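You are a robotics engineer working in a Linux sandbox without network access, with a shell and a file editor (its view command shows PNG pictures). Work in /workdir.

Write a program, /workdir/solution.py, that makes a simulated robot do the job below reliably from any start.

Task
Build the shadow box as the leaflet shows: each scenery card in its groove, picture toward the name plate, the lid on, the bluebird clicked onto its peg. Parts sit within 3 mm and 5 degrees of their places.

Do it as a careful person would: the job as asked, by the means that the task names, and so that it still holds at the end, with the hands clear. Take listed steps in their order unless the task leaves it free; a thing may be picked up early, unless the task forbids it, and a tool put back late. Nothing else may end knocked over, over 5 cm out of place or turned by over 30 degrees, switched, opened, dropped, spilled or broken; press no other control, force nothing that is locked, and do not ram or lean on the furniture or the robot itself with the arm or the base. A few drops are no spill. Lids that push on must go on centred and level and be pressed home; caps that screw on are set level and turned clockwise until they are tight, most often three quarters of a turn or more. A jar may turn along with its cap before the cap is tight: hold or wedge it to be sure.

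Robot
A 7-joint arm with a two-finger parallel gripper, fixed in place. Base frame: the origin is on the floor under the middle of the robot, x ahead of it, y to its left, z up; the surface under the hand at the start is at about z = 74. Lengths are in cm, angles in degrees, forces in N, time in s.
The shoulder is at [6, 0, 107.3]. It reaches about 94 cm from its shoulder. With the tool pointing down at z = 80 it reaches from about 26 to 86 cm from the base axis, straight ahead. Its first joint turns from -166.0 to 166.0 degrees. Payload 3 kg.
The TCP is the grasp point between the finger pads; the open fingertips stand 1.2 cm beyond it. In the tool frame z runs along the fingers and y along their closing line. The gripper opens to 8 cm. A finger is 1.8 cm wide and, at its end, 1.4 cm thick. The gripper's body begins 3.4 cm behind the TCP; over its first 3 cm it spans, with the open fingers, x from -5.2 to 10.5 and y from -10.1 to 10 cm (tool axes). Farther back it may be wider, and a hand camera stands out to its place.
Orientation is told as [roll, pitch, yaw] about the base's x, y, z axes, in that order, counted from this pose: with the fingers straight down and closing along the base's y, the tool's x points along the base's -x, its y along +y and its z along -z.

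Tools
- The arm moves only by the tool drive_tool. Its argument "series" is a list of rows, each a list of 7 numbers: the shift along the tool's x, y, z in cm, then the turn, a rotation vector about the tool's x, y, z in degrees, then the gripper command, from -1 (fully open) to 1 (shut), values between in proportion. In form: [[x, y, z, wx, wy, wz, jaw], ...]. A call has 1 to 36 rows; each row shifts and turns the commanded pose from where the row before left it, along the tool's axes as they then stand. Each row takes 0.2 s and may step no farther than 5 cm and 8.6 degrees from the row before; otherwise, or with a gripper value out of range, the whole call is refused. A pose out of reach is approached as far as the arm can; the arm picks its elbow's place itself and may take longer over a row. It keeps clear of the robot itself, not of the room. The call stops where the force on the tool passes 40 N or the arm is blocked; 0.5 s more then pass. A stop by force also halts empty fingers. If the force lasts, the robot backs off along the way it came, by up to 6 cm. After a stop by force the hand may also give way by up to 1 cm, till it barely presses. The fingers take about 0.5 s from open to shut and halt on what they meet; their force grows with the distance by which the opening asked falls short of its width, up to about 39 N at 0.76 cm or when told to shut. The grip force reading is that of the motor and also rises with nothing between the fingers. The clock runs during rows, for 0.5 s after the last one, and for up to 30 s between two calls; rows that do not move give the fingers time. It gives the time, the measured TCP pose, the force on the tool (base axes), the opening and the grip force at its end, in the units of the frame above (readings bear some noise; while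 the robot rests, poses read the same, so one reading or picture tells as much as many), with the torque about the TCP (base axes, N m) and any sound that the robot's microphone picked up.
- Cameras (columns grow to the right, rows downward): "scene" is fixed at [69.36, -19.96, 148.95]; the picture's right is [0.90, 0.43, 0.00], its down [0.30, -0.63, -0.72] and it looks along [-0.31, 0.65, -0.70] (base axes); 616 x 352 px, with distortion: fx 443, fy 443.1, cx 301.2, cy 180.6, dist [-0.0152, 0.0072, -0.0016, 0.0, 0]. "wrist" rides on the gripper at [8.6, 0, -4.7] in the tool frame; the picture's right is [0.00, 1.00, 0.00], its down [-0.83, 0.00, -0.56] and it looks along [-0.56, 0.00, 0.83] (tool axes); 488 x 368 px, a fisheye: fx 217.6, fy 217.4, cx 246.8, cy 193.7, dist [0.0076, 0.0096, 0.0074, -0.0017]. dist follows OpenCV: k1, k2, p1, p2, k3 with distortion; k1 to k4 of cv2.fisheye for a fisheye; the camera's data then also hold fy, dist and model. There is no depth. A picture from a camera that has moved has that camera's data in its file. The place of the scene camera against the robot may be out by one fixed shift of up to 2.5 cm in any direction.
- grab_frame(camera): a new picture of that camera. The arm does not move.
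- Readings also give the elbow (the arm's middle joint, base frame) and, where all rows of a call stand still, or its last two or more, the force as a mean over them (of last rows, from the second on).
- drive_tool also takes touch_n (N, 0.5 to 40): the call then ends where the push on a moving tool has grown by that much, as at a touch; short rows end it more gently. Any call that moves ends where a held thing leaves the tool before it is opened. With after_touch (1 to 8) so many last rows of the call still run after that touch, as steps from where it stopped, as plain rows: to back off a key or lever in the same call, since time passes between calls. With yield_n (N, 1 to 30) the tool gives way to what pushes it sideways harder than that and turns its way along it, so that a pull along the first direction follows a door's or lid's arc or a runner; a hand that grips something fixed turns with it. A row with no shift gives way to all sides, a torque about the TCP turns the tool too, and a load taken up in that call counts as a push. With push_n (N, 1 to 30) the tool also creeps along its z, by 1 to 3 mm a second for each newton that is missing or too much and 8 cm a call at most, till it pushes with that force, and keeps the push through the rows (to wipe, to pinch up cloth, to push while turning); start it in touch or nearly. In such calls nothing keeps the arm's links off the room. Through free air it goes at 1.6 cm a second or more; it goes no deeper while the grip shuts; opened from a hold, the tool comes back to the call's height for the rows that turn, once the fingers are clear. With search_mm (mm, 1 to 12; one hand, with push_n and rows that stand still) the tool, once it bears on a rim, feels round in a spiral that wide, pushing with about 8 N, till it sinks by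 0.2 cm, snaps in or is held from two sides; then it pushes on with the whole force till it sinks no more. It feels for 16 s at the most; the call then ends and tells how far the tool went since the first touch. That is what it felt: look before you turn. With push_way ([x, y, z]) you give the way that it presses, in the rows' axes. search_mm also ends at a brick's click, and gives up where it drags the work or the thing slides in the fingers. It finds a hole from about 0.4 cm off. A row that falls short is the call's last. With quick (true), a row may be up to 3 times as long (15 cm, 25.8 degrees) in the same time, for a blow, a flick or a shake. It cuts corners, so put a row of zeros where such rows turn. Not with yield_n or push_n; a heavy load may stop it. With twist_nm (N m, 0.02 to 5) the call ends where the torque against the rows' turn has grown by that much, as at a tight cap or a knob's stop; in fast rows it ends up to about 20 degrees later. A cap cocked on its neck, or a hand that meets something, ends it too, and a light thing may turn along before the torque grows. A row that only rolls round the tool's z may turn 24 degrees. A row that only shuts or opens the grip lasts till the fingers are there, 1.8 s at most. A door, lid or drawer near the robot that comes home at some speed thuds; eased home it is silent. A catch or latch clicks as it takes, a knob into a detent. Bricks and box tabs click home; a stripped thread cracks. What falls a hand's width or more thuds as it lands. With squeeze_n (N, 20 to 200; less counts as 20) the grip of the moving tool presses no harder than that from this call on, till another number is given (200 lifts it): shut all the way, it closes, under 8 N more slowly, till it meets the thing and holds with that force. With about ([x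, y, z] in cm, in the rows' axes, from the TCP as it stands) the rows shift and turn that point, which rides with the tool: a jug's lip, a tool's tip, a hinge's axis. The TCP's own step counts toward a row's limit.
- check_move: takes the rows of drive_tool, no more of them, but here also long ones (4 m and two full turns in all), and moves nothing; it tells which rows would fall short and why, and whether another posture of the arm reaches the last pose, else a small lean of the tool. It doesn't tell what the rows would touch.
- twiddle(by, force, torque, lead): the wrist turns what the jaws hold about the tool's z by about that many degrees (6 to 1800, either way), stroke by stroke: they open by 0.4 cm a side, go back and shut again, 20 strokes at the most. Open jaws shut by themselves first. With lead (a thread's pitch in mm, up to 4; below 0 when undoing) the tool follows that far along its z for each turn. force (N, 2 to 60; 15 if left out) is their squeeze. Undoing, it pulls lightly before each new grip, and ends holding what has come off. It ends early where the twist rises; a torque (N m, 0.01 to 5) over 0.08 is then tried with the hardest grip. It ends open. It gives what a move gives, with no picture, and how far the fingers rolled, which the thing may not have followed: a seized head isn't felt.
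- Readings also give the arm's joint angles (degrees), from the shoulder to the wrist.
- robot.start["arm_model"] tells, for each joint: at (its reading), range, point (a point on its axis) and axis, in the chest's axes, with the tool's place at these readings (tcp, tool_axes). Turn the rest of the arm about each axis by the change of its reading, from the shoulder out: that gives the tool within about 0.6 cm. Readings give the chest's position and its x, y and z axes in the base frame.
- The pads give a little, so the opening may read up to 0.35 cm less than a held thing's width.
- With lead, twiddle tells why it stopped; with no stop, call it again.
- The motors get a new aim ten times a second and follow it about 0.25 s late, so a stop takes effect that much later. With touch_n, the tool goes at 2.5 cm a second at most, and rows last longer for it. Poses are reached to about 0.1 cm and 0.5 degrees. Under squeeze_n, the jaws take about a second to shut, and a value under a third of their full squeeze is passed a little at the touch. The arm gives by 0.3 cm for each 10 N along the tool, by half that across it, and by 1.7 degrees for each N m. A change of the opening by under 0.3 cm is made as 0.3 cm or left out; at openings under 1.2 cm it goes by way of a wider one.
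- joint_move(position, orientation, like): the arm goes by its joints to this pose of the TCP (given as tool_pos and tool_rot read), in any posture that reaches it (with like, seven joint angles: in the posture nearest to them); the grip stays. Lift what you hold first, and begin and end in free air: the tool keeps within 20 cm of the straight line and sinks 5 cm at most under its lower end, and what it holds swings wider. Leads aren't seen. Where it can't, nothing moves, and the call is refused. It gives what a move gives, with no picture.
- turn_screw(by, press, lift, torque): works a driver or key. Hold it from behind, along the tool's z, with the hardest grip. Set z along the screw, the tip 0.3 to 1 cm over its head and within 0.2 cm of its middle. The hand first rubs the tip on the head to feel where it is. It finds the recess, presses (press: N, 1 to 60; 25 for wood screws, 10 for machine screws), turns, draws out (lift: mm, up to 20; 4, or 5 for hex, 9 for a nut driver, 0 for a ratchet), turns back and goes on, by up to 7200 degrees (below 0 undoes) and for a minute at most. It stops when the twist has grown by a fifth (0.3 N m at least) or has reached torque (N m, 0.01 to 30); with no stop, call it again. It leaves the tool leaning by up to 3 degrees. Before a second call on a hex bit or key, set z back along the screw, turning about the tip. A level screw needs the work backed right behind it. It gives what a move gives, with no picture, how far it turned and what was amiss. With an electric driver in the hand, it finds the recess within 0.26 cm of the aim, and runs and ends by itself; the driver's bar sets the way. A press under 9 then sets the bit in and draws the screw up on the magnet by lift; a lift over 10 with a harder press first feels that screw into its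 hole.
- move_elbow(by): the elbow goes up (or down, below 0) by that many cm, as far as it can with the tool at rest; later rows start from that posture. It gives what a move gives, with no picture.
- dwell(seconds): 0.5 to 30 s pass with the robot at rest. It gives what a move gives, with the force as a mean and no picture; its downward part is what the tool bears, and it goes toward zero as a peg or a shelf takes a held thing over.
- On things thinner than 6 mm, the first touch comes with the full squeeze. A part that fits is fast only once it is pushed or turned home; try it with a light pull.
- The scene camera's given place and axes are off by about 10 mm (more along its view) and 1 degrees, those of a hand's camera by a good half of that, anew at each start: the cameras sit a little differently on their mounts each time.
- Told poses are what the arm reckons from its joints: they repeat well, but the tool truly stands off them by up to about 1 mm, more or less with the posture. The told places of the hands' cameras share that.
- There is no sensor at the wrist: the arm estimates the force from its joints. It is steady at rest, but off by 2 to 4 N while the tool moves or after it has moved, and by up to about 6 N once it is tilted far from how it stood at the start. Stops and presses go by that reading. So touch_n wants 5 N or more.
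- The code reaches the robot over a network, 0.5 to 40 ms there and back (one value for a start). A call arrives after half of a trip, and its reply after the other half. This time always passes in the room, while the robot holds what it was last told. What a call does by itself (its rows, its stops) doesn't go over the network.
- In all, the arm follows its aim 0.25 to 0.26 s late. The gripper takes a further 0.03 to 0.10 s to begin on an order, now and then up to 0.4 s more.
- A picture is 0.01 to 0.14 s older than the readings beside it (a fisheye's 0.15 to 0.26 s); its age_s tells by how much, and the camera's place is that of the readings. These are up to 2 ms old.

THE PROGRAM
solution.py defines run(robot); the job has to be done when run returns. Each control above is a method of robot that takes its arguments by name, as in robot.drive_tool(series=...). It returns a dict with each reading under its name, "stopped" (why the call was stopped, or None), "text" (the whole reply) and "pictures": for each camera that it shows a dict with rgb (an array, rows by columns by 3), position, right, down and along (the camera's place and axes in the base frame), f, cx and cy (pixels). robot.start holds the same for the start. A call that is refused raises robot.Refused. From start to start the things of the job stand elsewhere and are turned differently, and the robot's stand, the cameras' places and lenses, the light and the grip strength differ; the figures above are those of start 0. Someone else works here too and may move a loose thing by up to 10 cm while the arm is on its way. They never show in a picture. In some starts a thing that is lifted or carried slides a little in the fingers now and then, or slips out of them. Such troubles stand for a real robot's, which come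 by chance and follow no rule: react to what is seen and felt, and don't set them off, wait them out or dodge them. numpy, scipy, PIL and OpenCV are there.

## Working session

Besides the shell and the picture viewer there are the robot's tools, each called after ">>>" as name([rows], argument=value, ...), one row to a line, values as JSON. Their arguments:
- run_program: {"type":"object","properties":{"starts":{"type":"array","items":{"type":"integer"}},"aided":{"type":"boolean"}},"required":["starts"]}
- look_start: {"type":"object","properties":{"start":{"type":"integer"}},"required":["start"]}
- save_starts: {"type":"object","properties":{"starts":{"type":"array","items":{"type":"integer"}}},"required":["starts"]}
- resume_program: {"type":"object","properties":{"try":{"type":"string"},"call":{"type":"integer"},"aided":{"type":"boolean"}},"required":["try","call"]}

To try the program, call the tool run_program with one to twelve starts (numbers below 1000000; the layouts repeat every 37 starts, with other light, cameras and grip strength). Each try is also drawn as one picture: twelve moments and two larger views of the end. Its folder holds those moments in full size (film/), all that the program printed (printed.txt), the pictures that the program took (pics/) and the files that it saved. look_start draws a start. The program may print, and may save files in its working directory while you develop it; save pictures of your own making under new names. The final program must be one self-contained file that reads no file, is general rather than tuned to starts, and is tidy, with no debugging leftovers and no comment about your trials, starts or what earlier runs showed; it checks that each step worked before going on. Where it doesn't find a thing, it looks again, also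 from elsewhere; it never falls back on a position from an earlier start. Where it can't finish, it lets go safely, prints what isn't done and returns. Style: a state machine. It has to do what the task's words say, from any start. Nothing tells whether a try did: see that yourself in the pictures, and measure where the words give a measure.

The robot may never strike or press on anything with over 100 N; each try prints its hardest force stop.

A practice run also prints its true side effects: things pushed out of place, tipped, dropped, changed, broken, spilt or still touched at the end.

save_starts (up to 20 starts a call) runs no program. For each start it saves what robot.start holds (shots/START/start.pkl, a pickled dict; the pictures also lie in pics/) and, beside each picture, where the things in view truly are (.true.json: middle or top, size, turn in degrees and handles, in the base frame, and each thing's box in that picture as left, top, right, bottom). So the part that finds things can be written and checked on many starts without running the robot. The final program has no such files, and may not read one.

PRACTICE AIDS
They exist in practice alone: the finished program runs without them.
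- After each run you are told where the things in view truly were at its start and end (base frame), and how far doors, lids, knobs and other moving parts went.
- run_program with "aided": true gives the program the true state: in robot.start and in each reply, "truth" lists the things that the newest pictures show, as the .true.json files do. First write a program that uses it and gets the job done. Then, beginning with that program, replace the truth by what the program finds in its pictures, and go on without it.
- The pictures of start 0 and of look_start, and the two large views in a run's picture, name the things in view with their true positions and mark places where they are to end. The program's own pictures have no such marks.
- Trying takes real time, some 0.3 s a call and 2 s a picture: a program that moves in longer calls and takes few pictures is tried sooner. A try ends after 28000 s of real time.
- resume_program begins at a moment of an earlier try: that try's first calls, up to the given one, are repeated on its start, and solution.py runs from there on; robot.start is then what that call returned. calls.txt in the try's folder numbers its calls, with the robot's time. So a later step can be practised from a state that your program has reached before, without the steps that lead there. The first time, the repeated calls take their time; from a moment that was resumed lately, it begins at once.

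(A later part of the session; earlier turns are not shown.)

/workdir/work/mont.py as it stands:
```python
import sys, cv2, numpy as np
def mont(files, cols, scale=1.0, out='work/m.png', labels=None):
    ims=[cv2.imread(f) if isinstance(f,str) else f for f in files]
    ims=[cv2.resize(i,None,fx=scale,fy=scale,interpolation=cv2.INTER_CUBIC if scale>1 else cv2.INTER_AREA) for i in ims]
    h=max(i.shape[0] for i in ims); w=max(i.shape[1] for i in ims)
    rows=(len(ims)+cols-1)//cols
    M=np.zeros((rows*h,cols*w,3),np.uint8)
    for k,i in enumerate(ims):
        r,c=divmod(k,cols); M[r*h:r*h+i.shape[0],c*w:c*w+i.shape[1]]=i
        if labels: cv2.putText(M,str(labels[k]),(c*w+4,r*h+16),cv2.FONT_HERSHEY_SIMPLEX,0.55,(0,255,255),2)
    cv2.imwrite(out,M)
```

```bash
cd /workdir; sed -n 300,560p src/80_job*; cat work/dev_tail.py; cat work/lib.py; cat work/resume.py; cat work/build.sh
```

```text
        def tool_for(height):
            return shift(z=height) @ bench.groove(colour) @ inverse(bench.held)

        def height():
            return (arm.tool @ bench.held)[2, 3] - bench.groove(colour)[2, 3]

        if not is_plain(bench.held):
            return self.regrip_card
        view = bench.look_from(tool_for(depth + 3) @ shift(x=-4))
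        bench.track_frame(view)
        view.screens = []
        seen = fit_held_card(view, arm.tool @ bench.held, colour)
        if seen.score > 0.5:
            bench.held = inverse(arm.tool) @ seen.pose
        if not is_plain(bench.held):
            return self.regrip_card
        arm.move(tool_for(depth + 0.8), step=2)
        bench.track_frame(bench.look())
        if arm.feel(*(arm.slid(tool_for(depth + z), bench.held[:3, 3]) for z in (0.5, -1.2)), force=10, step=0.2):
            arm.seek(3)
            if height() > depth - 1.0:
                raise Setback("the card does not go in")
        middle = apply(bench.held, (0, 0, CARD_HEIGHT / 2))
        if arm.feel(arm.slid(tool_for(0.1), middle), force=10) and height() > 1.0:
            arm.rise(depth + 1 - height())
            self.setbacks[colour] += 1
            return self.regrip_card if self.setbacks[colour] < self.TRIES else self.give_up
        self.let_go(1.25)
        bench.waiting[colour] = self.stand
        arm.rise(7)
        return self.check_card

    def check_card(self):
        """Looks from the name plate's side for the card's picture, down in its groove."""
        arm, bench, colour = self.arm, self.bench, self.part
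        above = arm.tool
        for forward in (6, 4, 8):
            arm.move(pose(-forward * bench.frame[:3, 1]) @ above)
            view, groove = bench.look(), bench.groove(colour)
            seen = fit(CARD_SHAPES[colour], groove, [view], (0.1, 0.05, 0.5, 0.3, 0.3, 0.3), (4, 3, 2),
                       [(FRAME.solids, bench.frame)])
            costs = face_costs(groove, [view])[:, CARDS.index(colour)]
            if seen.score > 0.5 and abs(difference(groove, seen.pose)[2]) < 0.4 and costs[0] < costs[1]:
                bench.placed.append(colour)
                del bench.waiting[colour]
                return self.next_step
        raise Setback("the card is not in its groove")

    # ---- the lid

    def lid_seat(self):
        """Of the two ways round that the held lid can go on, the one that suits the arm."""
        seats = [self.bench.frame @ shift(z=LID_SEAT) @ turn(z=flip) for flip in (0, 180)]
        return min(seats, key=lambda seat: abs(self.arm.roll(seat @ inverse(self.bench.held))))

    def choose_lid_grip(self):
        """A grip on the lid's block, across or along it, and the opening and the width that go with it."""
        arm, bench = self.arm, self.bench
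        choices = []
        for spin, lean in product((90, 270, 0, 180), (0, 14, -14, 26, -26)):
            grip = shift(z=abs(lean) / 70) @ LID_GRIP @ turn(z=spin) @ FLIP @ turn(y=lean)
            width, tool = 2.2 if spin % 180 else 4.8, bench.lid @ grip
            seats = [bench.frame @ shift(z=LID_SEAT + 8) @ turn(z=flip) @ grip for flip in (0, 180)]
            if arm.reaches(tool, shift(z=14.5) @ tool) and any(map(arm.reaches, seats)):
                room = min(bench.room(whole_hand(width + 2.4), shift(z=z) @ tool, "lid") for z in (0, 5))
                if room > 0.5:
                    choices.append((min(room, 2.5) - abs(arm.roll(tool)) / 200 - width / 5 - abs(lean) / 10, grip, width))
        if not choices:
            raise Setback("the lid is out of reach")
        return max(choices, key=lambda choice: choice[0])[1:]

    def pick_lid(self):
        arm, bench = self.arm, self.bench
        grip, width = self.choose_lid_grip()
        arm.jaw = -1.0
        bench.track_lid(bench.look_from(shift(z=13) @ bench.lid @ grip))
        arm.move(shift(z=5) @ bench.lid @ grip, step=2)
        bench.track_lid(bench.look())
        self.take(LID.solids, bench.lid, bench.lid @ grip, width + 2.4, (width - 0.4, width + 0.3))
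        bench.lid = None
        arm.rise(3)
        return self.seat_lid

    def seat_lid(self):
        arm, bench = self.arm, self.bench

        def tool_for(height):
            return shift(z=height) @ self.lid_seat() @ inverse(bench.held)

        def height():
            return (arm.tool @ bench.held)[2, 3] - self.lid_seat()[2, 3]

        bench.go(tool_for(8))
        for lower in (2.5, None):
            if not self.refit_load(LID, bench.look(), (0.5, 0.5, 0.5, 5, 5, 5), 0.5):
                raise Setback("the lid does not sit in the fingers as it did")
            bench.track_frame(bench.look())
            if lower:
                arm.move(tool_for(lower), step=2)
        arm.feel(*(arm.slid(tool_for(z), bench.held[:3, 3]) for z in (1.6, -1.0)), step=0.25)
        if height() > 0.4:
            arm.seek(4)
        if height() > 0.4:
            raise Setback("the lid does not go on")
        arm.press(20)
        self.let_go(arm.width + 2)
        arm.rise(9)
        bench.lid = self.lid_seat()
        bench.track_lid(bench.look())
        miss = difference(self.lid_seat(), bench.lid)
        if abs(miss[2]) > 0.35 or norm(miss[3:5]) > 1.5:
            raise Setback("the lid is not level on the frame")
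        bench.frame = bench.frame_under_lid()
        bench.placed.append("lid")
        return self.next_step

    # ---- the bird

    def find_bird(self):
        bench = self.bench
        self.arm.jaw = -1.0
        bench.search_bird([apply(bench.bird, (0, 0, 2)) if lean_of(bench.bird) > 1e-3 else bench.bird[:3, 3]])
        return self.pick_bird if lean_of(bench.bird) < 20 else self.pinch_bird

    def pinch_bird(self):
        arm, bench = self.arm, self.bench
        choices = []
        for merit, tool, opening, widths in bird_pinches(bench.bird, bench.board):
            room = min(bench.room(whole_hand(opening), shift(z=z) @ tool, "bird") for z in (0, 5, 10))
            if room > 0.7 and arm.reaches(tool, shift(z=15) @ tool):
                ease = -abs(arm.roll(tool)) / 150 - max(arm.stretch(tool) - 64, 0) / 4
                choices.append((merit + min(room, 3) / 2 + ease, tool, opening, widths))
        choices.sort(key=lambda choice: -choice[0])
        _, tool, opening, widths = next((c for c in choices[:8] if bench.can_go(c[1])), [None] * 4)
        if tool is None:
            raise Setback("the bird is out of reach")
        seen = fit(BIRD, bench.bird, [bench.look_from(shift(z=5) @ tool)], (0.3, 0.3, 0.1, 3, 3, 3), (6, 4, 3, 2, 2),
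                   bench.obstacles("bird"))
        if seen.score < 0.5:
            raise Setback("the bird is not where it was")
        self.take(BIRD.solids, bench.bird, tool, opening, widths)
        bench.bird = None
        arm.rise(4)
        return self.set_down_bird

    def set_down_bird(self):
        """Stands the bird on a free part of the mat, or, where this grip cannot, lays it there."""
        arm, bench = self.arm, self.bench
        self.refit_load(BIRD, bench.look(), (0.3, 0.3, 0.3, 8, 8, 8), 0.5)
        rest = standing(bench.held)
        if rest is None:
            bird = arm.tool @ bench.held
            rest = resting(turn(z=-yaw_of(bird)) @ pose(axes=bird[:3, :3]), bench.held)
        grip = rest @ inverse(bench.held)

        def bother(spot):
            crosswise = abs(np.cross(spot[:3, 0], unit(spot[:3, 3] - arm.shoulder))[2])
            return (5 * crosswise + abs(arm.roll(spot @ grip)) / 150 + abs(arm.stretch(spot @ grip) - 55) / 10
                    - min(norm(spot[:2, 3] - bench.frame[:2, 3]), 30) / 4)

        def suits(spot):
            return (arm.reaches(spot @ grip) and bench.room(BIRD_BULK, spot) > 5
                    and bench.room(whole_hand(7.5), spot @ grip) > 1.5 and bench.can_go(spot @ grip))

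        spots = sorted((spot @ turn(z=yaw) for spot in bench.mat_spots(8) for yaw in range(0, 360, 15)), key=bother)
        spot = next(filter(suits, spots), None)
        if spot is None:
            raise Setback("there is no room to set the bird down")
        bench.go(shift(z=3) @ spot @ grip)
        arm.feel(arm.slid(spot @ grip), step=0.3)
        if arm.tool[2, 3] - (spot @ grip)[2, 3] > 1.0:
            raise Setback("something is in the way on the mat")
        bench.bird = arm.tool @ bench.held
        self.let_go(7.5)
        arm.rise(5)
        self.setbacks["bird"] += 0.25
        return self.find_bird if self.setbacks["bird"] < self.TRIES else self.give_up

    def pick_bird(self):
        """Takes the standing bird from above by its flat sides."""
        arm, bench = self.arm, self.bench
        bird = upright(bench.bird)
        grips = [BIRD_GRIP @ turn(z=spin) @ FLIP for spin in (0, 180)]
        grip = min(grips, key=lambda g: max(100, *(abs(arm.roll(T @ g)) for T in (bird, bench.frame))))
        if bench.room(whole_hand(4), bird @ grip, "bird") < 0.5:
            raise Setback("there is no room to take the bird")
        seen = fit(BIRD, bird, [bench.look_from(shift(z=5) @ bird @ grip)], (0.5, 0.5, 0.05, 0.1, 0.1, 5), (6, 4, 3, 2, 2))
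        if seen.score < 0.5:
            raise Setback("the bird is not where it was")
        bird = upright(seen.pose)
        self.take(BIRD.solids, bird, bird @ grip, 4, (1.0, 1.7))
        bench.held, bench.bird = centred(bench.held), None
        arm.rise(3)
        return self.peg_bird

    def peg_bird(self):
        arm, bench = self.arm, self.bench

        def seat():
            return flat(*apply(bench.lid, (0, 0, LID_BLOCK)), yaw_of(bench.frame_under_lid()))

        def tool_for(height):
            return shift(z=height) @ seat() @ inverse(bench.held)

        def height():
            return (arm.tool @ bench.held)[2, 3] - seat()[2, 3]

        def clicked():
            return any("snap" in sound or "click" in sound for sound in arm.sounds)

        if lean_of(bench.held @ FLIP) > 15 or arm.width > 2:
            return self.set_down_bird
        bench.track_lid(bench.look_from(tool_for(7)))
        arm.move(tool_for(2.2), step=2)
        view = bench.look()
        bench.track_lid(view)
        view.screens = view.screens[:1]
        fit(BIRD, arm.tool @ bench.held, [view], (0.2, 0.1, 0.2, 1, 3, 1), (6, 4, 3, 2, 2))
        arm.sounds.clear()
        arm.feel(*(arm.slid(tool_for(z), bench.held[:3, 3]) for z in (1.6, -0.6)), step=0.2)
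        if not clicked() and height() > 0.65:
            arm.seek(4)
        if not clicked() and height() > 0.65:
            raise Setback("the socket does not find the peg")
        for force in (16, 24, 32):
            if not clicked():
                arm.press(force)
        if not clicked():
            raise Setback("the bird does not click")
        arm.press(8)
        self.let_go(4)
        arm.rise(8)
        bench.bird = seat()
        bench.placed.append("bird")
        return self.check_bird

    def check_bird(self):
        bench = self.bench
        view = bench.look_from(self.arm.gaze(apply(bench.bird, (0, 0, 2)), 18, self.arm.spin_and_tilt(self.arm.tool)[0] , 20))
        bench.track_lid(view)
        seen = fit(BIRD, bench.bird, [view], (0.3, 0.3, 0.3, 3, 3, 5), (6, 4, 3, 2, 2))
        return self.next_step


def run(robot):
    Job(robot).run()


# ======================= development only
import pickle, sys, time, traceback, base64
np.set_printoptions(suppress=True, linewidth=200, precision=2)
LOG = dict(calls=[], views=[], fits=[], states=[])
VERBOSE = 2
RESUME = None
def _where(depth=2):
    f = sys._getframe(depth); out = []
    while f and len(out) < 3:
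        n = f.f_code.co_name
        if n not in ('drive', 'follow', '<genexpr>', '<listcomp>', 'call', 'best_of', 'look', 'look_from', 'run', 'go', 'move') and not n.startswith('_'): out.append(n)
        if n == 'run': break
        f = f.f_back
    return '<'.join(out)
class Rec:
    def __init__(s, r):
        s._r = r; s.start = r.start; s.Refused = r.Refused; s.n = 0
    def __getattr__(s, name):
        fn = getattr(s._r, name)
        def call(**k):
            out = fn(**k); s.n += 1
            LOG['calls'].append((name, k, dict(out), _where()))
            if name == 'grab_frame': pass
            elif name == 'check_move':
                print(f'#{s.n} check_move', _where(), out['text'][:200])
            else:
                o = {a: b for a, b in k.items() if a != 'series'}
                print(f"#{s.n} {out['time_s']:.0f}s {_where()} {len(k.get('series', []))}r {o or ''} p{out['tool_pos']} r{out['tool_rot']} F{out['contact_force']} w{out['width']} q7 {out['joint angles'][6]}", (out['stopped'] or '')[:90], 'HEARD ' + str(out['heard']) if 'heard' in out else '')
            return out
        return call
_look0 = Bench.look
def _look(self, *a, **k):
    v = _look0(self, *a, **k); v.index = len(LOG['views'])
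    LOG['views'].append(dict(call=len(LOG['calls']) - 1, where=_where(), mount=v.mount, gains=self.gains, tool=self.arm.tool, width=self.arm.width, board=self.board, frame=self.frame, lid=self.lid, bird=self.bird, waiting=dict(self.waiting), placed=list(self.placed), held=self.held if self.load else None))
    return v
Bench.look = _look
_fit0 = fit
def fit(shape, start, views, *a, **k):
    s = _fit0(shape, start, views, *a, **k)
    name = next((n for n, v in globals().items() if v is shape), None) or next((c for c, v in CARD_SHAPES.items() if v is shape), None) or 'held'
    idx = [getattr(v, 'index', -1) for v in views]
    if not name.startswith('ROUGH'):
        LOG['fits'].append(dict(name=name, start=start, pose=s.pose, score=s.score, count=s.count, views=idx, mount=views[0].mount, where=_where()))
        print(f'  fit {name} v{idx} {_where()} at {s.pose[:3, 3]} yaw {yaw_of(s.pose):.2f} lean {lean_of(s.pose):.2f} moved {difference(start, s.pose)} score {s.score:.2f} n {s.count}')
    return s
_fhc0 = fit_held_card
def fit_held_card(view, card, colour):
    s = _fhc0(view, card, colour); print('   HELD', difference(card, s.pose), round(s.score, 2)); return s
def _wrap(name):
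    f = getattr(Job, name)
    def _state(self):
        b = self.bench
        snap = dict(job={k: v for k, v in vars(self).items() if k not in ('robot', 'arm', 'bench')}, arm={k: v for k, v in vars(self.arm).items() if k not in ('robot', 'reading')},
                    bench={k: v for k, v in vars(b).items() if k not in ('robot', 'arm', 'load')}, load=None if not b.load else self.part)
        LOG['states'].append((name, self.robot.n, pickle.dumps(snap)))
        print(f"== [{len(LOG['states']) - 1}] {name} {self.part} @{self.robot.n}")
        try: return f(self)
        except Setback as e:
            print('!! SETBACK', name, self.part, e); LOG.setdefault('setbacks', []).append((name, self.part, str(e)[:70])); raise
    setattr(Job, name, _state)
for _n in [n for n in vars(Job) if n.split('_')[-1] in ('card', 'lid', 'bird') and not n.startswith('choose') or n in ('survey', 'recover', 'give_up')]: _wrap(_n)
def run(robot):
    import io
    rec = Rec(robot); t0 = time.process_time(); real = sys.stdout; sys.stdout = buf = io.StringIO()
    try:
        if RESUME:
            name, n, blob = RESUME; snap = pickle.loads(base64.b64decode(blob)); rec.n = n
            job = Job.__new__(Job); arm = Arm.__new__(Arm); bench = Bench.__new__(Bench)
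            vars(job).update(snap['job'], robot=rec, arm=arm, bench=bench); vars(arm).update(snap['arm'], robot=rec, reading=robot.start); vars(bench).update(snap['bench'], robot=rec, arm=arm)
            L = snap['load']; bench.load = [] if not L else [card_solid(L)] if L in CARDS else LID.solids if L == 'lid' else BIRD.solids
            first = [getattr(job, name)]; survey = job.survey
            job.survey = lambda: first.pop()() if first else survey()
        else:
            job = Job(rec)
        job.run()
    except Exception:
        traceback.print_exc(file=sys.stdout)
    sys.stdout = real; open('trace.txt', 'w').write(buf.getvalue()); print(buf.getvalue().strip().split('\n')[-1][:300])
    print('SETBACKS', LOG.get('setbacks', []), 'heard', [(c[3], c[2]['heard']) for c in LOG['calls'] if 'heard' in c[2]])
    print('cpu %.0f s, calls %d, views %d' % (time.process_time() - t0, rec.n, len(LOG['views'])))
    LOG['start'] = {k: v for k, v in robot.start.items()}
    for c in LOG['calls']:
        for p in (c[2].get('pictures') or {}).values(): p['rgb'] = cv2.imencode('.png', np.asarray(p['rgb']))[1]
    pickle.dump(LOG, open('log.pkl', 'wb'))
import sys,pickle,json,glob,time
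sys.path.insert(0,'/workdir/work')
for _f in sorted(glob.glob('/workdir/src/*.py')): exec(compile(open(_f).read(),_f,'exec'))
from mont import mont
np.set_printoptions(suppress=True,linewidth=200,precision=2)
def draw(v,items,scale=2,crop=None,gamma=0.75):
    im=(255*np.clip(v.rgb[:,:,::-1]/255,0,1)**gamma).astype(np.uint8); im=cv2.resize(im,None,fx=scale,fy=scale,interpolation=cv2.INTER_CUBIC)
    for sh,T in items:
        P=apply(T,sh.spots[sh.visible(apply(inverse(T),v.eye))]); P=P[v.shows(P)]
        for u in v.pixels(P): cv2.circle(im,tuple(np.round(((u+0.5)*scale-0.5)*8).astype(int)),6,(0,0,255),-1,cv2.LINE_AA,3)
    if crop: im=im[crop[1]*scale:crop[3]*scale,crop[0]*scale:crop[2]*scale]
    return im
def start_truth(i):
    T={}
    for c in ('scene','wrist'):
        for t in json.load(open(f'/workdir/shots/{i%37}/pics/000_{c}.true.json'))['things']: T[t['name']]=t
    bl=T['blue scenery card']; T['B']=flat(*bl['centre'][:2],74.9,bl['yaw'])@shift(34.5,-10.5)
    return T
class Run:
    def __init__(s,name):
        d=sorted(glob.glob(f'/workdir/runs/{name}*'))[0]; s.dir=d; s.L=pickle.load(open(d+'/log.pkl','rb')); s.V=s.L['views']; s.F=s.L['fits']; s.C=s.L['calls']
    def pic(s,i):
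        p=dict(list(s.C[s.V[i]['call']][2]['pictures'].values())[0]); p['rgb']=cv2.imdecode(p['rgb'],1); return p
    def view(s,i,last=False):
        m=s.V[i]; e=s.V[-1] if last else m; v=View(s.pic(i),e['gains']); v.mount=e['mount']; v.screens=[(finger_solids(m['width'],0.3)+palm_solids(0.3),m['tool'])] if v.fisheye else []; v.index=i; v.tool=m['tool']; return v
    def truth(s,i):
        T={}
        for c in [(0,0,s.L['start'])]+s.C[:s.V[i]['call']+1]:
            for t in c[2].get('truth') or []: T[t['name']]=t
        return T
    def sheet(s,idx,cols=4,scale=0.8,out='/workdir/work/a.png',crop=None):
        mont([draw(s.view(i,True),[],1,crop) for i in idx],cols,scale,out,[f"{i} {s.V[i]['where'].split('<')[0]}" for i in idx])
def tool_of(r): return pose(r['tool_pos'],Rotation.from_euler('xyz',r['tool_rot'],degrees=True).as_matrix()@DOWN)
def cmd_errors(r,first=0,last=999):
    aim=tool_of(r.L['start'])
    for n,(name,k,out,w) in enumerate(r.C):
        if name!='drive_tool': continue
        a0=aim
        for row in k['series']: aim=aim@nudge(np.array(row[:6]))
        T=tool_of(out)
        if out['stopped']: aim=T
        if first<=n<=last: print(n+1,w[:22].ljust(22),'move',difference(a0,aim).round(2),'err',difference(aim,T).round(2),np.array(out['joint angles']))
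import sys,pickle,base64,subprocess,glob
d=sorted(glob.glob(f'/workdir/runs/{sys.argv[1]}*'))[0]; name,n,blob=pickle.load(open(d+'/log.pkl','rb'))['states'][int(sys.argv[2])]
if len(sys.argv)>3: name=sys.argv[3]
open('/tmp/res.py','w').write('RESUME=%r\n'%((name,n,base64.b64encode(blob)),))
subprocess.run(['/workdir/work/build.sh','/tmp/res.py']); print('try',d.split('/')[-1],'call',n,name)
#!/bin/bash
# build.sh [final]  -> /workdir/solution.py
cd /workdir
if [ "$1" = final ]; then cat src/*.py > solution.py; else cat src/*.py work/dev_tail.py $1 > solution.py; fi
python3 -c "import ast;ast.parse(open('/workdir/solution.py').read())" && wc -l solution.py
```

```bash
cd /workdir; cat runs/013_start13/trace.txt | cut -c1-260 | sed -n 1,200p | grep -v "fit FRAME" | head -120; ls runs/013_start13 runs/013_start13/film
```

```text
== [0] survey blue @0
#1 4s overview<survey 12r  p[21.15, 64.59, 105.83] r[0.2, -0.1, 76.7] F[1.0, -0.7, -0.9] w8.01 q7 2.5  
#3 6s overview<survey 9r  p[39.03, 47.78, 105.98] r[-0.3, -0.2, 55.4] F[0.4, 1.1, -0.3] w8.01 q7 0.4  
#5 9s overview<survey 9r  p[57.06, 31.81, 105.84] r[0.0, 0.3, 31.9] F[0.5, 2.5, -0.5] w8.01 q7 -1.1  
  fit BOARD v[0, 1, 2] find_board<survey at [43.29 52.97 74.9 ] yaw 135.38 lean 0.00 moved [-0.23 -0.18  0.   -0.   -0.    0.38] score 0.34 n 1668
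  fit BOARD v[0, 1, 2] find_board<survey at [43.33 52.96 74.91] yaw -44.67 lean 0.01 moved [0.26 0.2  0.01 0.   0.01 0.33] score 0.58 n 1807
#7 15s calibrate<survey 10r  p[47.19, 57.14, 99.72] r[-0.1, 0.1, 54.1] F[0.9, 0.0, -1.3] w8.01 q7 0.0  
#9 18s calibrate<survey 9r  p[52.42, 53.08, 98.68] r[14.5, 13.8, 11.1] F[-1.0, 1.2, 0.0] w8.01 q7 25.1  
#11 20s calibrate<survey 8r  p[42.24, 60.17, 98.88] r[-14.4, -14.2, 10.8] F[2.1, -0.1, -1.4] w8.01 q7 59.1  
#13 25s calibrate<survey 17r  p[43.28, 51.91, 98.71] r[-14.2, -13.7, 100.7] F[0.5, 1.7, -0.1] w8.01 q7 -42.6  
#15 29s calibrate<survey 15r  p[41.53, 60.05, 98.6] r[14.4, 14.2, -169.2] F[0.6, -0.3, -2.2] w8.01 q7 -112.5  
#17 32s calibrate<survey 8r  p[51.43, 52.96, 98.65] r[-14.4, -14.3, -168.9] F[-0.1, 0.9, 0.9] w8.01 q7 -146.1  
  fit BOARD v[0, 1, 2] track_board<survey at [43.25 52.73 74.86] yaw -44.60 lean 0.08 moved [ 0.11 -0.22 -0.05  0.01  0.07  0.08] score 0.71 n 1599
#19 38s sort_cards<survey 23r  p[23.13, 60.57, 105.44] r[-0.2, -25.1, 74.4] F[0.2, 1.4, 0.8] w8.01 q7 2.0  
  fit LID v[0, 1, 2] search_lid<survey at [54.75 33.31 74.83] yaw 32.25 lean 0.33 moved [ 0.17 -0.09 -0.03  0.31  0.1  -1.15] score 0.91 n 1183
  fit LID v[0, 1, 2] search_lid<survey at [53.07 32.23 74.77] yaw 32.29 lean 0.98 moved [ 0.28  0.08 -0.09  0.21 -0.96 -1.11] score 0.45 n 1175
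  fit LID v[0, 1, 2] search_lid<survey at [60.9  37.18 74.83] yaw 32.22 lean 0.48 moved [ 0.01  0.02 -0.04  0.39 -0.29 -1.18] score 0.49 n 1191
  fit LID v[0, 1, 2] search_lid<survey at [53.33 35.48 74.96] yaw 32.29 lean 0.70 moved [ 0.03  0.32  0.1   0.17  0.67 -1.11] score 0.51 n 1227
== [1] pick_card blue @20
#21 check_move manages<can_go<choose_card_grip every row is in reach
#22 44s pick_card 20r  p[25.32, 76.04, 92.64] r[-0.4, 33.3, -45.2] F[-1.2, 1.5, 0.6] w8.01 q7 94.3  
#24 46s pick_card 4r  p[28.11, 78.87, 91.48] r[0.1, 33.0, -44.4] F[-2.4, 1.3, 0.7] w8.01 q7 96.3  
  fit blue v[10, 11] pick_card at [26.08 84.45 74.87] yaw -44.53 lean 0.04 moved [-0.    0.03  0.01 -0.04 -0.    0.06] score 0.90 n 418
#26 48s take<pick_card 6r  p[29.72, 80.5, 87.63] r[1.3, 32.8, -43.7] F[-1.7, 1.5, -0.1] w2.42 q7 96.6  
#27 49s feel<take<pick_card 7r {'touch_n': 8.0} p[29.8, 80.49, 84.61] r[1.3, 32.8, -43.7] F[-1.4, 2.0, 1.7] w2.42 q7 95.7  
#28 51s grip<shut_on<take 5r  p[29.79, 80.48, 84.59] r[1.2, 32.9, -43.8] F[-1.9, 1.6, 1.4] w0.21 q7 95.7  
#29 53s pick_card 7r  p[29.75, 80.48, 86.76] r[1.3, 32.8, -43.7] F[-1.0, 1.8, -0.3] w0.21 q7 96.3  
== [2] slot_card blue @29
== [3] regrip_card blue @29
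#30 check_move manages<can_go<suits every row is in reach
#31 61s regrip_card 36r  p[62.43, 42.26, 104.31] r[-8.8, 28.0, 122.2] F[1.7, 0.7, -0.6] w0.21 q7 -67.1  
#32 64s regrip_card 9r  p[64.47, 39.94, 87.46] r[-0.3, 32.7, 135.1] F[3.1, 0.5, -1.1] w0.21 q7 -69.1  
#33 67s feel<regrip_card 15r {'touch_n': 8.0} p[64.53, 39.92, 84.57] r[-0.3, 32.8, 135.0] F[3.4, 1.1, -0.7] w0.21 q7 -67.4 stopped in row 13: the force on the tool changed by as much as was asked; the commanded po 
#34 68s feel<regrip_card 6r {'touch_n': 8.0} p[64.5, 39.92, 84.57] r[-0.3, 32.7, 135.3] F[3.3, 1.7, -0.7] w0.21 q7 -67.5 stopped in row 4: the force on the tool changed by as much as was asked; the commanded pos 
#35 70s grip<let_go<regrip_card 5r  p[64.5, 39.92, 84.57] r[-0.3, 32.7, 135.3] F[3.7, 1.6, -1.3] w1.19 q7 -67.5  
#36 72s regrip_card 8r  p[68.34, 36.16, 84.64] r[0.0, 0.0, 135.4] F[0.2, 0.6, -0.6] w1.19 q7 -98.2  
#37 74s grip<shut_on<regrip_card 5r  p[68.34, 36.17, 84.65] r[0.0, 0.0, 135.4] F[0.1, 0.7, -0.8] w0.14 q7 -98.2  
== [4] slot_card blue @37
#38 81s slot_card 36r  p[55.13, 57.36, 99.42] r[-0.3, 0.0, -55.4] F[1.0, 0.1, -0.7] w0.1 q7 101.9  
#39 82s slot_card 1r  p[55.13, 57.36, 99.4] r[-0.4, 0.0, -55.3] F[1.1, 0.1, -0.8] w0.1 q7 101.9  
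  fit held v[12] fit_held_card<fit_held_card<slot_card at [55.11 57.37 89.6 ] yaw -55.16 lean 0.54 moved [-0.    0.   -0.   -0.21 -0.    0.2 ] score 0.60 n 285
   HELD [ 1.33  0.   -1.19 -0.21 -2.62  0.2 ] 0.6
== [5] regrip_card blue @40
#41 check_move manages<can_go<suits every row is in reach
#42 91s regrip_card 36r  p[68.89, 35.47, 88.89] r[0.3, 2.5, 134.7] F[0.7, 0.3, 0.2] w0.1 q7 -96.8  
#43 92s regrip_card 2r  p[68.89, 35.47, 88.91] r[0.3, 2.5, 134.7] F[0.9, 0.1, -0.2] w0.1 q7 -96.8  
#44 94s feel<regrip_card 15r {'touch_n': 8.0} p[68.85, 35.47, 86.66] r[0.1, 2.6, 134.9] F[0.8, 0.6, -0.7] w0.1 q7 -96.4 stopped in row 10: the force on the tool changed by as much as was asked; the commanded po 
#45 96s feel<regrip_card 8r {'touch_n': 8.0} p[68.94, 35.43, 85.59] r[0.1, 2.5, 134.8] F[1.8, 0.8, -0.9] w0.1 q7 -96.3 stopped in row 7: the force on the tool changed by as much as was asked; the commanded pos 
#46 98s feel<regrip_card 4r {'touch_n': 8.0} p[68.96, 35.39, 85.51] r[0.5, 2.4, 134.7] F[0.7, 0.7, -1.4] w0.1 q7 -96.3 stopped in row 4: the force on the tool changed by as much as was asked; the commanded pos 
#47 100s grip<let_go<regrip_card 5r  p[68.87, 35.37, 85.52] r[0.5, 2.4, 134.7] F[1.3, 0.9, -1.2] w1.23 q7 -96.3  
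#48 101s regrip_card 4r  p[68.29, 35.94, 84.55] r[0.0, 0.6, 134.7] F[0.5, 0.5, 0.7] w1.23 q7 -96.8  
#49 103s grip<shut_on<regrip_card 5r  p[68.29, 35.93, 84.55] r[-0.2, 0.2, 134.7] F[0.3, 1.1, 0.6] w0.14 q7 -97.1  
== [6] slot_card blue @49
#50 108s slot_card 36r  p[59.6, 50.05, 99.08] r[0.0, -0.2, 9.5] F[1.2, 0.7, -0.2] w0.0 q7 33.9 stopped in row 24: the held thing left the tool; the commanded pose is now the measured on HEARD thud
!! SETBACK slot_card blue stopped in row 24: the held thing left the tool; the commanded pose is now the measured one
blue: stopped in row 24: the held thing left the tool; the commanded pose is now the measured one
== [7] recover blue @50
#51 110s rise<recover 6r  p[59.54, 50.05, 103.07] r[0.0, -0.2, 9.5] F[0.5, 0.3, -0.5] w0.0 q7 33.8  
#52 111s recover 3r  p[59.54, 50.03, 104.06] r[0.0, -0.2, 9.6] F[-0.5, 0.2, -0.9] w0.0 q7 33.8  
#53 114s overview<recover 14r  p[60.7, 30.24, 105.93] r[0.0, 0.0, 76.7] F[0.4, 0.4, -0.4] w8.01 q7 -46.7  
#55 116s overview<recover 10r  p[44.05, 48.34, 105.8] r[0.1, 0.1, 99.7] F[-0.6, 0.0, -0.3] w8.01 q7 -45.0  
#57 119s overview<recover 10r  p[26.97, 67.17, 105.8] r[0.1, 0.1, 120.2] F[0.2, -0.2, -0.2] w8.01 q7 -40.2  
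  fit BOARD v[13, 14, 15] track_board<recover at [43.22 52.79 74.81] yaw -44.62 lean 0.03 moved [-0.07  0.01 -0.05  0.03  0.01 -0.02] score 0.88 n 1119
  fit LID v[13, 14, 15] search_lid<recover at [54.69 33.28 74.9 ] yaw 32.11 lean 0.29 moved [ 0.05  0.15  0.09  0.19  0.22 -1.27] score 0.92 n 931
  fit LID v[13, 14, 15] search_lid<recover at [60.77 37.07 74.72] yaw 32.16 lean 4.13 moved [-0.14 -0.06 -0.09 -0.46  4.1  -1.2 ] score 0.44 n 1044
  fit LID v[13, 14, 15] search_lid<recover at [52.98 32.15 75.19] yaw 31.89 lean 1.36 moved [ 0.17 -0.01  0.38 -1.31 -0.36 -1.49] score 0.39 n 882
  fit LID v[13, 14, 15] search_lid<recover at [53.43 35.33 74.83] yaw 32.04 lean 0.35 moved [-0.03  0.37  0.01 -0.01  0.35 -1.33] score 0.58 n 994
== [8] pick_card blue @58
#59 check_move manages<can_go<choose_card_grip every row is in reach
#60 128s pick_card 27r  p[25.26, 76.14, 92.56] r[0.0, 33.4, -44.6] F[0.0, 0.7, 1.3] w8.01 q7 95.2  
#62 130s pick_card 4r  p[28.07, 78.93, 91.55] r[-0.2, 33.0, -44.7] F[-0.6, 1.0, 1.6] w8.01 q7 97.9  
!! SETBACK pick_card blue the card faces the other way
blue: the card faces the other way
== [9] recover blue @63
#64 131s rise<recover 6r  p[28.07, 78.9, 95.57] r[-0.2, 32.9, -44.7] F[-1.4, 0.9, 0.9] w8.01 q7 99.8  
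#65 132s recover 3r  p[28.04, 78.93, 96.55] r[-0.2, 32.9, -44.7] F[-1.3, 1.8, -0.2] w8.01 q7 100.3  
#66 140s overview<recover 36r  p[27.89, 70.84, 105.74] r[-4.6, 2.8, -156.4] F[0.7, 1.4, -0.6] w8.01 q7 -119.9  
#67 141s overview<recover 3r  p[27.92, 70.6, 105.93] r[-3.5, 3.5, -150.0] F[-0.1, 1.8, -1.5] w8.01 q7 -125.8  
#69 144s overview<recover 10r  p[47.61, 53.57, 105.74] r[0.0, 0.2, -169.8] F[0.5, 1.7, -0.8] w8.01 q7 -128.8  
#71 146s overview<recover 10r  p[65.91, 33.51, 105.75] r[0.1, -0.1, 166.4] F[-0.8, 1.6, -0.7] w8.01 q7 -130.5  
  fit BOARD v[18, 19, 20] track_board<recover at [43.22 52.77 74.75] yaw -44.56 lean 0.04 moved [ 0.01 -0.01 -0.06  0.03 -0.02  0.06] score 0.91 n 1112
  fit LID v[18, 19, 20] search_lid<recover at [54.71 33.27 74.93] yaw 32.08 lean 0.57 moved [ 0.04  0.14  0.18  0.41 -0.39 -1.36] score 0.90 n 1399
  fit LID v[18, 19, 20] search_lid<recover at [60.7  37.   74.72] yaw 31.99 lean 3.18 moved [-0.26 -0.08 -0.03  0.57  3.12 -1.46] score 0.47 n 1223
  fit LID v[18, 19, 20] search_lid<recover at [56.32 34.27 74.95] yaw 32.28 lean 0.66 moved [-0.18 -0.06  0.2   0.53 -0.38 -1.16] score 0.37 n 1332
  fit LID v[18, 19, 20] search_lid<recover at [53.35 35.31 74.79] yaw 32.22 lean 0.45 moved [-0.12  0.41  0.03 -0.4  -0.19 -1.22] score 0.52 n 1407
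== [10] pick_card blue @72
#73 check_move manages<can_go<choose_card_grip every row is in reach
#74 158s pick_card 36r  p[27.26, 73.64, 93.2] r[7.6, 30.2, -31.0] F[-1.0, 1.4, 1.2] w8.01 q7 84.2  
#75 159s pick_card 4r  p[25.08, 75.95, 92.53] r[-0.1, 32.9, -44.4] F[-0.5, 1.3, 0.2] w8.01 q7 96.1  
#77 160s pick_card 4r  p[28.06, 78.78, 91.37] r[-0.6, 33.1, -45.1] F[-1.5, 1.3, 0.9] w8.01 q7 98.5  
  fit blue v[21, 22] pick_card at [26.18 84.25 74.73] yaw 135.49 lean 0.17 moved [-0.27  0.03 -0.02 -0.17 -0.    0.05] score 0.20 n 414
!! SETBACK pick_card blue the card is not in its stand
blue: the card is not in its stand
== [11] recover blue @78
#79 162s rise<recover 6r  p[28.13, 78.82, 95.37] r[-0.6, 33.1, -45.1] F[-1.6, 2.1, 0.6] w8.01 q7 100.5  
#80 163s recover 3r  p[28.1, 78.78, 96.37] r[-0.6, 33.1, -45.1] F[-1.5, 2.4, 0.9] w8.01 q7 101.0  
#81 166s overview<recover 14r  p[20.83, 68.75, 105.68] r[0.0, -0.2, 30.5] F[0.8, 0.7, -1.2] w8.01 q7 51.0  
#83 169s overview<recover 10r  p[38.76, 51.95, 105.67] r[0.2, 0.1, 9.6] F[-0.2, 1.7, -0.2] w8.01 q7 48.8  
#85 172s overview<recover 10r  p[57.44, 35.55, 105.65] r[-0.3, 0.1, -13.3] F[0.8, 0.4, 0.2] w8.01 q7 46.5  
  fit BOARD v[23, 24, 25] track_board<recover at [43.26 52.75 74.81] yaw -44.56 lean 0.02 moved [0.04 0.01 0.05 0.   0.02 0.  ] score 0.91 n 952
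  fit LID v[23, 24, 25] search_lid<recover at [54.74 33.25 74.93] yaw 32.01 lean 0.09 moved [ 0.03  0.14  0.12  0.09 -0.01 -1.43] score 0.90 n 1612
  fit LID v[23, 24, 25] search_lid<recover at [60.82 37.07 75.  ] yaw 32.11 lean 0.35 moved [-0.14 -0.05  0.19  0.27 -0.23 -1.33] score 0.47 n 1525
  fit LID v[23, 24, 25] search_lid<recover at [53.11 32.21 74.89] yaw 31.97 lean 0.21 moved [ 0.28  0.02  0.08  0.01 -0.21 -1.47] score 0.44 n 1605
  fit LID v[23, 24, 25] search_lid<recover at [54.02 34.4  74.92] yaw 31.85 lean 0.37 moved [-0.08 -0.68  0.12 -0.08  0.36 -1.59] score 0.62 n 1596
== [12] pick_card blue @86
#87 check_move manages<can_go<choose_card_grip every row is in reach
#88 179s pick_card 18r  p[25.19, 75.98, 92.41] r[-0.1, 32.9, -44.5] F[-1.9, 0.4, 0.8] w8.01 q7 94.7  
#90 180s pick_card 4r  p[28.08, 78.88, 91.54] r[-0.1, 32.9, -44.5] F[-1.5, -0.4, 0.1] w8.01 q7 97.2  
  fit blue v[26, 27] pick_card at [26.16 84.33 74.79] yaw 135.36 lean 0.62 moved [-0.17 -0.   -0.01 -0.62 -0.   -0.08] score 0.21 n 417
!! SETBACK pick_card blue the card is not in its stand
blue: the card is not in its stand
== [13] recover blue @91
#92 182s rise<recover 6r  p[28.11, 78.86, 95.54] r[-0.1, 32.9, -44.5] F[-0.8, 1.6, 1.5] w8.01 q7 99.1  
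#93 183s recover 3r  p[28.1, 78.86, 96.55] r[-0.1, 32.9, -44.5] F[-1.3, 2.1, 0.6] w8.01 q7 99.7  
#94 191s overview<recover 33r  p[29.0, 69.81, 105.67] r[-0.3, 0.0, 165.0] F[0.3, 1.2, 0.5] w8.01 q7 -84.6  
#96 193s overview<recover 10r  p[46.88, 50.22, 105.79] r[0.4, -0.2, 144.9] F[-0.1, 0.8, -0.2] w8.01 q7 -88.4  
#98 196s overview<recover 10r  p[64.08, 30.68, 105.81] r[0.1, 0.2, 121.9] F[0.2, 2.7, -0.9] w8.01 q7 -91.1  
  fit BOARD v[28, 29, 30] track_board<recover at [43.2  52.79 74.78] yaw -44.56 lean 0.01 moved [-0.06 -0.01 -0.03  0.   -0.01 -0.  ] score 0.83 n 1164
  fit LID v[28, 29, 30] search_lid<recover at [54.7  33.26 74.95] yaw 32.24 lean 0.40 moved [ 0.03  0.12  0.18 -0.02  0.4  -1.2 ] score 0.87 n 939
  fit LID v[28, 29, 30] search_lid<recover at [60.78 37.07 74.93] yaw 32.50 lean 2.38 moved [-0.15 -0.09  0.15 -0.81  2.24 -0.92] score 0.49 n 846
runs/013_start13:
calls.txt
film
film.png
log.pkl
pics
printed.txt
solution.py
trace.txt

runs/013_start13/film:
00_0s.png
01_20s.png
02_38s.png
03_61s.png
04_81s.png
05_96s.png
06_117s.png
07_140s.png
08_169s.png
09_206s.png
10_229s.png
11_257s.png
```

```bash
cd /workdir; cat runs/013_start12/trace.txt | cut -c1-260 | grep -v "fit FRAME\|fit LID\|fit BOARD" | sed -n 12,60p
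```

```text
== [1] pick_card blue @20
#21 check_move manages<can_go<choose_card_grip every row is in reach
#22 42s pick_card 12r  p[26.67, 65.15, 92.6] r[0.2, 0.0, 134.7] F[-0.7, -2.3, 0.5] w8.0 q7 -49.7  
#24 43s pick_card 4r  p[29.46, 68.06, 91.7] r[0.1, -0.1, 135.1] F[1.2, -0.6, 0.6] w8.0 q7 -52.0  
  fit blue v[10, 11] pick_card at [31.16 69.91 74.83] yaw -45.11 lean 0.04 moved [-0.19  0.01 -0.13  0.04  0.   -0.02] score 0.96 n 432
#26 45s take<pick_card 6r  p[31.1, 69.86, 87.53] r[-0.4, -0.1, 134.6] F[-0.5, -1.9, 2.0] w2.39 q7 -52.3  
#27 47s feel<take<pick_card 7r {'touch_n': 8.0} p[31.13, 69.92, 84.5] r[-0.4, -0.1, 134.6] F[0.3, 0.0, 2.3] w2.39 q7 -52.0  
#28 48s grip<shut_on<take 5r  p[31.14, 69.95, 84.52] r[0.1, -0.1, 134.9] F[-1.3, -2.2, 1.3] w0.15 q7 -52.5  
#29 50s pick_card 7r  p[31.15, 69.96, 86.74] r[-0.2, -0.1, 134.8] F[-0.9, -0.6, -0.7] w0.15 q7 -52.5  
== [2] slot_card blue @29
#30 56s slot_card 25r  p[44.97, 29.77, 99.25] r[0.1, -0.3, -129.1] F[-0.7, -0.2, 0.6] w0.12 q7 -196.3  
  fit held v[12] fit_held_card<fit_held_card<slot_card at [45.05 29.81 89.55] yaw 50.75 lean 0.13 moved [-0.    0.04  0.    0.26 -0.   -0.17] score 0.84 n 285
   HELD [ 0.16  0.03  1.58  0.26  0.13 -0.17] 0.84
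== [3] regrip_card blue @31
#32 check_move manages<can_go<suits every row is in reach
#33 64s regrip_card 32r  p[64.92, 13.26, 85.94] r[0.3, -0.3, 105.6] F[-0.6, -0.9, 0.9] w0.09 q7 -83.8  
#34 66s feel<regrip_card 15r {'touch_n': 8.0} p[64.98, 13.26, 85.01] r[0.3, 0.0, 105.0] F[0.3, -0.9, 1.3] w0.09 q7 -82.7 stopped in row 6: the force on the tool changed by as much as was asked; the commanded pos 
#35 67s feel<regrip_card 12r {'touch_n': 8.0} p[64.99, 13.24, 85.01] r[0.1, -0.1, 105.0] F[0.5, -0.7, 1.6] w0.09 q7 -82.7 stopped in row 3: the force on the tool changed by as much as was asked; the commanded pos 
!! SETBACK regrip_card blue the card does not stand on the mat
blue: the card does not stand on the mat
== [4] recover blue @35
#36 68s rise<recover 6r  p[64.9, 13.21, 89.01] r[0.6, -0.1, 105.5] F[0.1, -0.8, 0.1] w0.09 q7 -84.8  
#37 70s recover 7r  p[64.96, 13.22, 89.97] r[0.6, -0.2, 105.5] F[0.4, -0.6, 0.8] w0.09 q7 -85.2  
#38 73s overview<recover 11r  p[64.45, 15.45, 105.97] r[0.1, -0.3, 62.8] F[0.0, -1.3, 0.1] w0.09 q7 -45.4  
#40 75s overview<recover 9r  p[47.94, 33.54, 105.84] r[-0.2, 0.0, 86.7] F[0.0, -0.8, -0.1] w0.09 q7 -48.5  
#42 78s overview<recover 10r  p[31.47, 52.22, 105.98] r[0.2, -0.2, 112.2] F[1.0, -1.2, 0.9] w0.09 q7 -43.9  
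== [5] slot_card blue @43
== [6] regrip_card blue @43
#44 check_move manages<can_go<suits every row is in reach
#45 88s regrip_card 21r  p[65.01, 13.22, 86.01] r[0.2, -0.1, 105.1] F[0.5, -1.5, 0.6] w0.06 q7 -84.0  
#46 89s feel<regrip_card 15r {'touch_n': 8.0} p[65.05, 13.22, 85.57] r[0.3, -0.1, 105.1] F[-0.8, -0.5, 2.0] w0.06 q7 -83.9 stopped in row 4: the force on the tool changed by as much as was asked; the commanded pos 
#47 90s feel<regrip_card 14r {'touch_n': 8.0} p[65.1, 13.22, 85.55] r[0.3, -0.1, 105.1] F[-0.1, 0.2, 2.5] w0.06 q7 -83.9 stopped in row 3: the force on the tool changed by as much as was asked; the commanded pos 
!! SETBACK regrip_card blue the card does not stand on the mat
blue: the card does not stand on the mat
== [7] recover blue @47
#48 92s rise<recover 6r  p[65.01, 13.24, 89.56] r[0.2, -0.1, 105.1] F[-0.4, -0.8, 1.2] w0.06 q7 -85.2  
#49 93s recover 4r  p[65.06, 13.18, 90.6] r[0.2, -0.1, 105.1] F[-0.3, -1.1, 1.3] w0.06 q7 -85.6  
#50 96s overview<recover 10r  p[70.53, 17.52, 105.78] r[0.2, 0.1, 152.8] F[-0.3, -0.7, 1.3] w7.94 q7 -130.3  
#52 98s overview<recover 10r  p[52.55, 37.68, 106.01] r[0.0, 0.0, 177.2] F[1.4, -0.8, 1.3] w7.94 q7 -132.3  
#54 101s overview<recover 10r  p[33.94, 58.06, 105.99] r[-0.5, -0.1, -158.0] F[0.5, -1.4, 1.0] w7.94 q7 -126.0  
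== [8] pick_card blue @55
#56 check_move manages<can_go<choose_card_grip every row is in reach
#57 108s pick_card 13r  p[26.56, 65.28, 92.63] r[0.2, 0.0, 134.9] F[0.7, -1.8, 1.0] w7.94 q7 -49.5  
#59 110s pick_card 4r  p[29.48, 68.14, 91.55] r[0.2, 0.0, 134.9] F[-0.6, -2.1, 0.7] w7.94 q7 -51.6  
!! SETBACK pick_card blue the card faces the other way
blue: the card faces the other way
== [9] recover blue @60
#61 111s rise<recover 6r  p[29.4, 68.13, 95.6] r[0.2, 0.0, 134.9] F[0.3, -0.5, 0.0] w7.94 q7 -52.4  
#62 112s recover 3r  p[29.43, 68.12, 96.61] r[0.2, 0.0, 134.9] F[0.2, -1.0, 0.0] w7.94 q7 -52.6  
```

```bash
cd /workdir; grep -h "HELD\|^== " runs/013_start10/trace.txt | head -50; grep -h "HELD" runs/013_start35/trace.txt; sed -n 1,60p runs/013_start13/calls.txt | cut -c1-200
```

```text
== [0] survey blue @0
== [1] pick_card blue @20
== [2] slot_card blue @29
== [3] regrip_card blue @29
== [4] slot_card blue @37
   HELD [-0.05  0.01 -0.5   0.15  0.21 -0.14] 0.77
== [5] check_card blue @45
== [6] pick_card purple @47
== [7] slot_card purple @56
   HELD [ 0.01  0.01  0.57  0.05  0.12 -0.18] 0.77
== [8] check_card purple @65
== [9] pick_card teal @67
== [10] slot_card teal @76
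   HELD [ 0.01 -0.   -0.1  -0.04 -0.03 -0.19] 0.79
== [11] check_card teal @85
== [12] pick_card green @87
== [13] slot_card green @96
== [14] regrip_card green @96
== [15] slot_card green @105
   HELD [ 0.05 -0.    0.02  0.   -0.09 -0.21] 0.76
== [16] check_card green @113
== [17] pick_card brown @115
== [18] slot_card brown @124
   HELD [-0.02  0.   -0.22 -0.05 -0.02 -0.18] 0.8
== [19] check_card brown @132
== [20] pick_card yellow @134
== [21] slot_card yellow @143
== [22] regrip_card yellow @143
== [23] slot_card yellow @150
   HELD [ 0.16  0.01  1.16  0.03 -0.01 -0.17] 0.75
== [24] regrip_card yellow @153
== [25] slot_card yellow @160
   HELD [-0.2   0.02 -0.04  0.1   0.42 -0.13] 0.72
== [26] check_card yellow @168
== [27] pick_card red @170
== [28] recover red @175
== [29] pick_card red @183
== [30] slot_card red @192
   HELD [-0.01  0.01 -0.04  0.02  0.03 -0.09] 0.0
== [31] check_card red @200
== [32] recover red @206
== [33] pick_card red @214
== [34] recover red @219
== [35] pick_card red @227
== [36] recover red @232
== [37] pick_card red @240
== [38] recover red @245
== [39] pick_card red @253
== [40] recover red @258
== [41] pick_card red @266
   HELD [-0.02  0.06 -0.01  0.09  0.05 -0.23] 0.9
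   HELD [-0.04  0.03 -0.02 -0.05  0.09 -0.16] 0.88
   HELD [ 0.01  0.02 -0.05 -0.08 -0.04 -0.13] 0.0
   HELD [-0.08  0.02  0.02 -0.09  0.18 -0.16] 0.9
   HELD [-0.09  0.02 -0.06 -0.07  0.19 -0.17] 0.89
   HELD [-0.08  0.03 -0.02  0.04  0.19 -0.23] 0.92
   HELD [-0.12  0.02 -0.13 -0.04  0.25 -0.16] 0.9
1 3.9 s drive_tool
2 3.9 s grab_frame
3 6.3 s drive_tool
4 6.3 s grab_frame
5 8.6 s drive_tool
6 8.7 s grab_frame
7 15.1 s drive_tool
8 15.1 s grab_frame
9 17.7 s drive_tool
10 17.7 s grab_frame
11 20.3 s drive_tool
12 20.3 s grab_frame
13 24.7 s drive_tool
14 24.7 s grab_frame
15 28.9 s drive_tool
16 28.9 s grab_frame
17 31.8 s drive_tool
18 31.8 s grab_frame
19 37.9 s drive_tool
20 37.9 s grab_frame
21 39.8 s check_move
22 44.3 s drive_tool
23 44.4 s grab_frame
24 45.7 s drive_tool
25 45.7 s grab_frame
26 47.5 s drive_tool
27 49.4 s drive_tool
28 51.2 s drive_tool
29 53.1 s drive_tool
30 53.7 s check_move
31 61.4 s drive_tool
32 63.7 s drive_tool
33 66.8 s drive_tool
34 68.0 s drive_tool
35 69.8 s drive_tool
36 71.9 s drive_tool
37 73.6 s drive_tool
38 81.3 s drive_tool
39 82.1 s drive_tool
40 82.1 s grab_frame
41 83.2 s check_move
42 90.9 s drive_tool
43 91.8 s drive_tool
44 94.5 s drive_tool
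45 96.5 s drive_tool
46 97.8 s drive_tool
47 99.5 s drive_tool
48 100.8 s drive_tool
49 102.6 s drive_tool
50 107.8 s drive_tool
51 109.5 s drive_tool
52 110.6 s drive_tool
53 114.0 s drive_tool
54 114.0 s grab_frame
55 116.5 s drive_tool
56 116.6 s grab_frame
57 119.1 s drive_tool
58 119.1 s grab_frame
59 122.3 s check_move
60 128.2 s drive_tool
```

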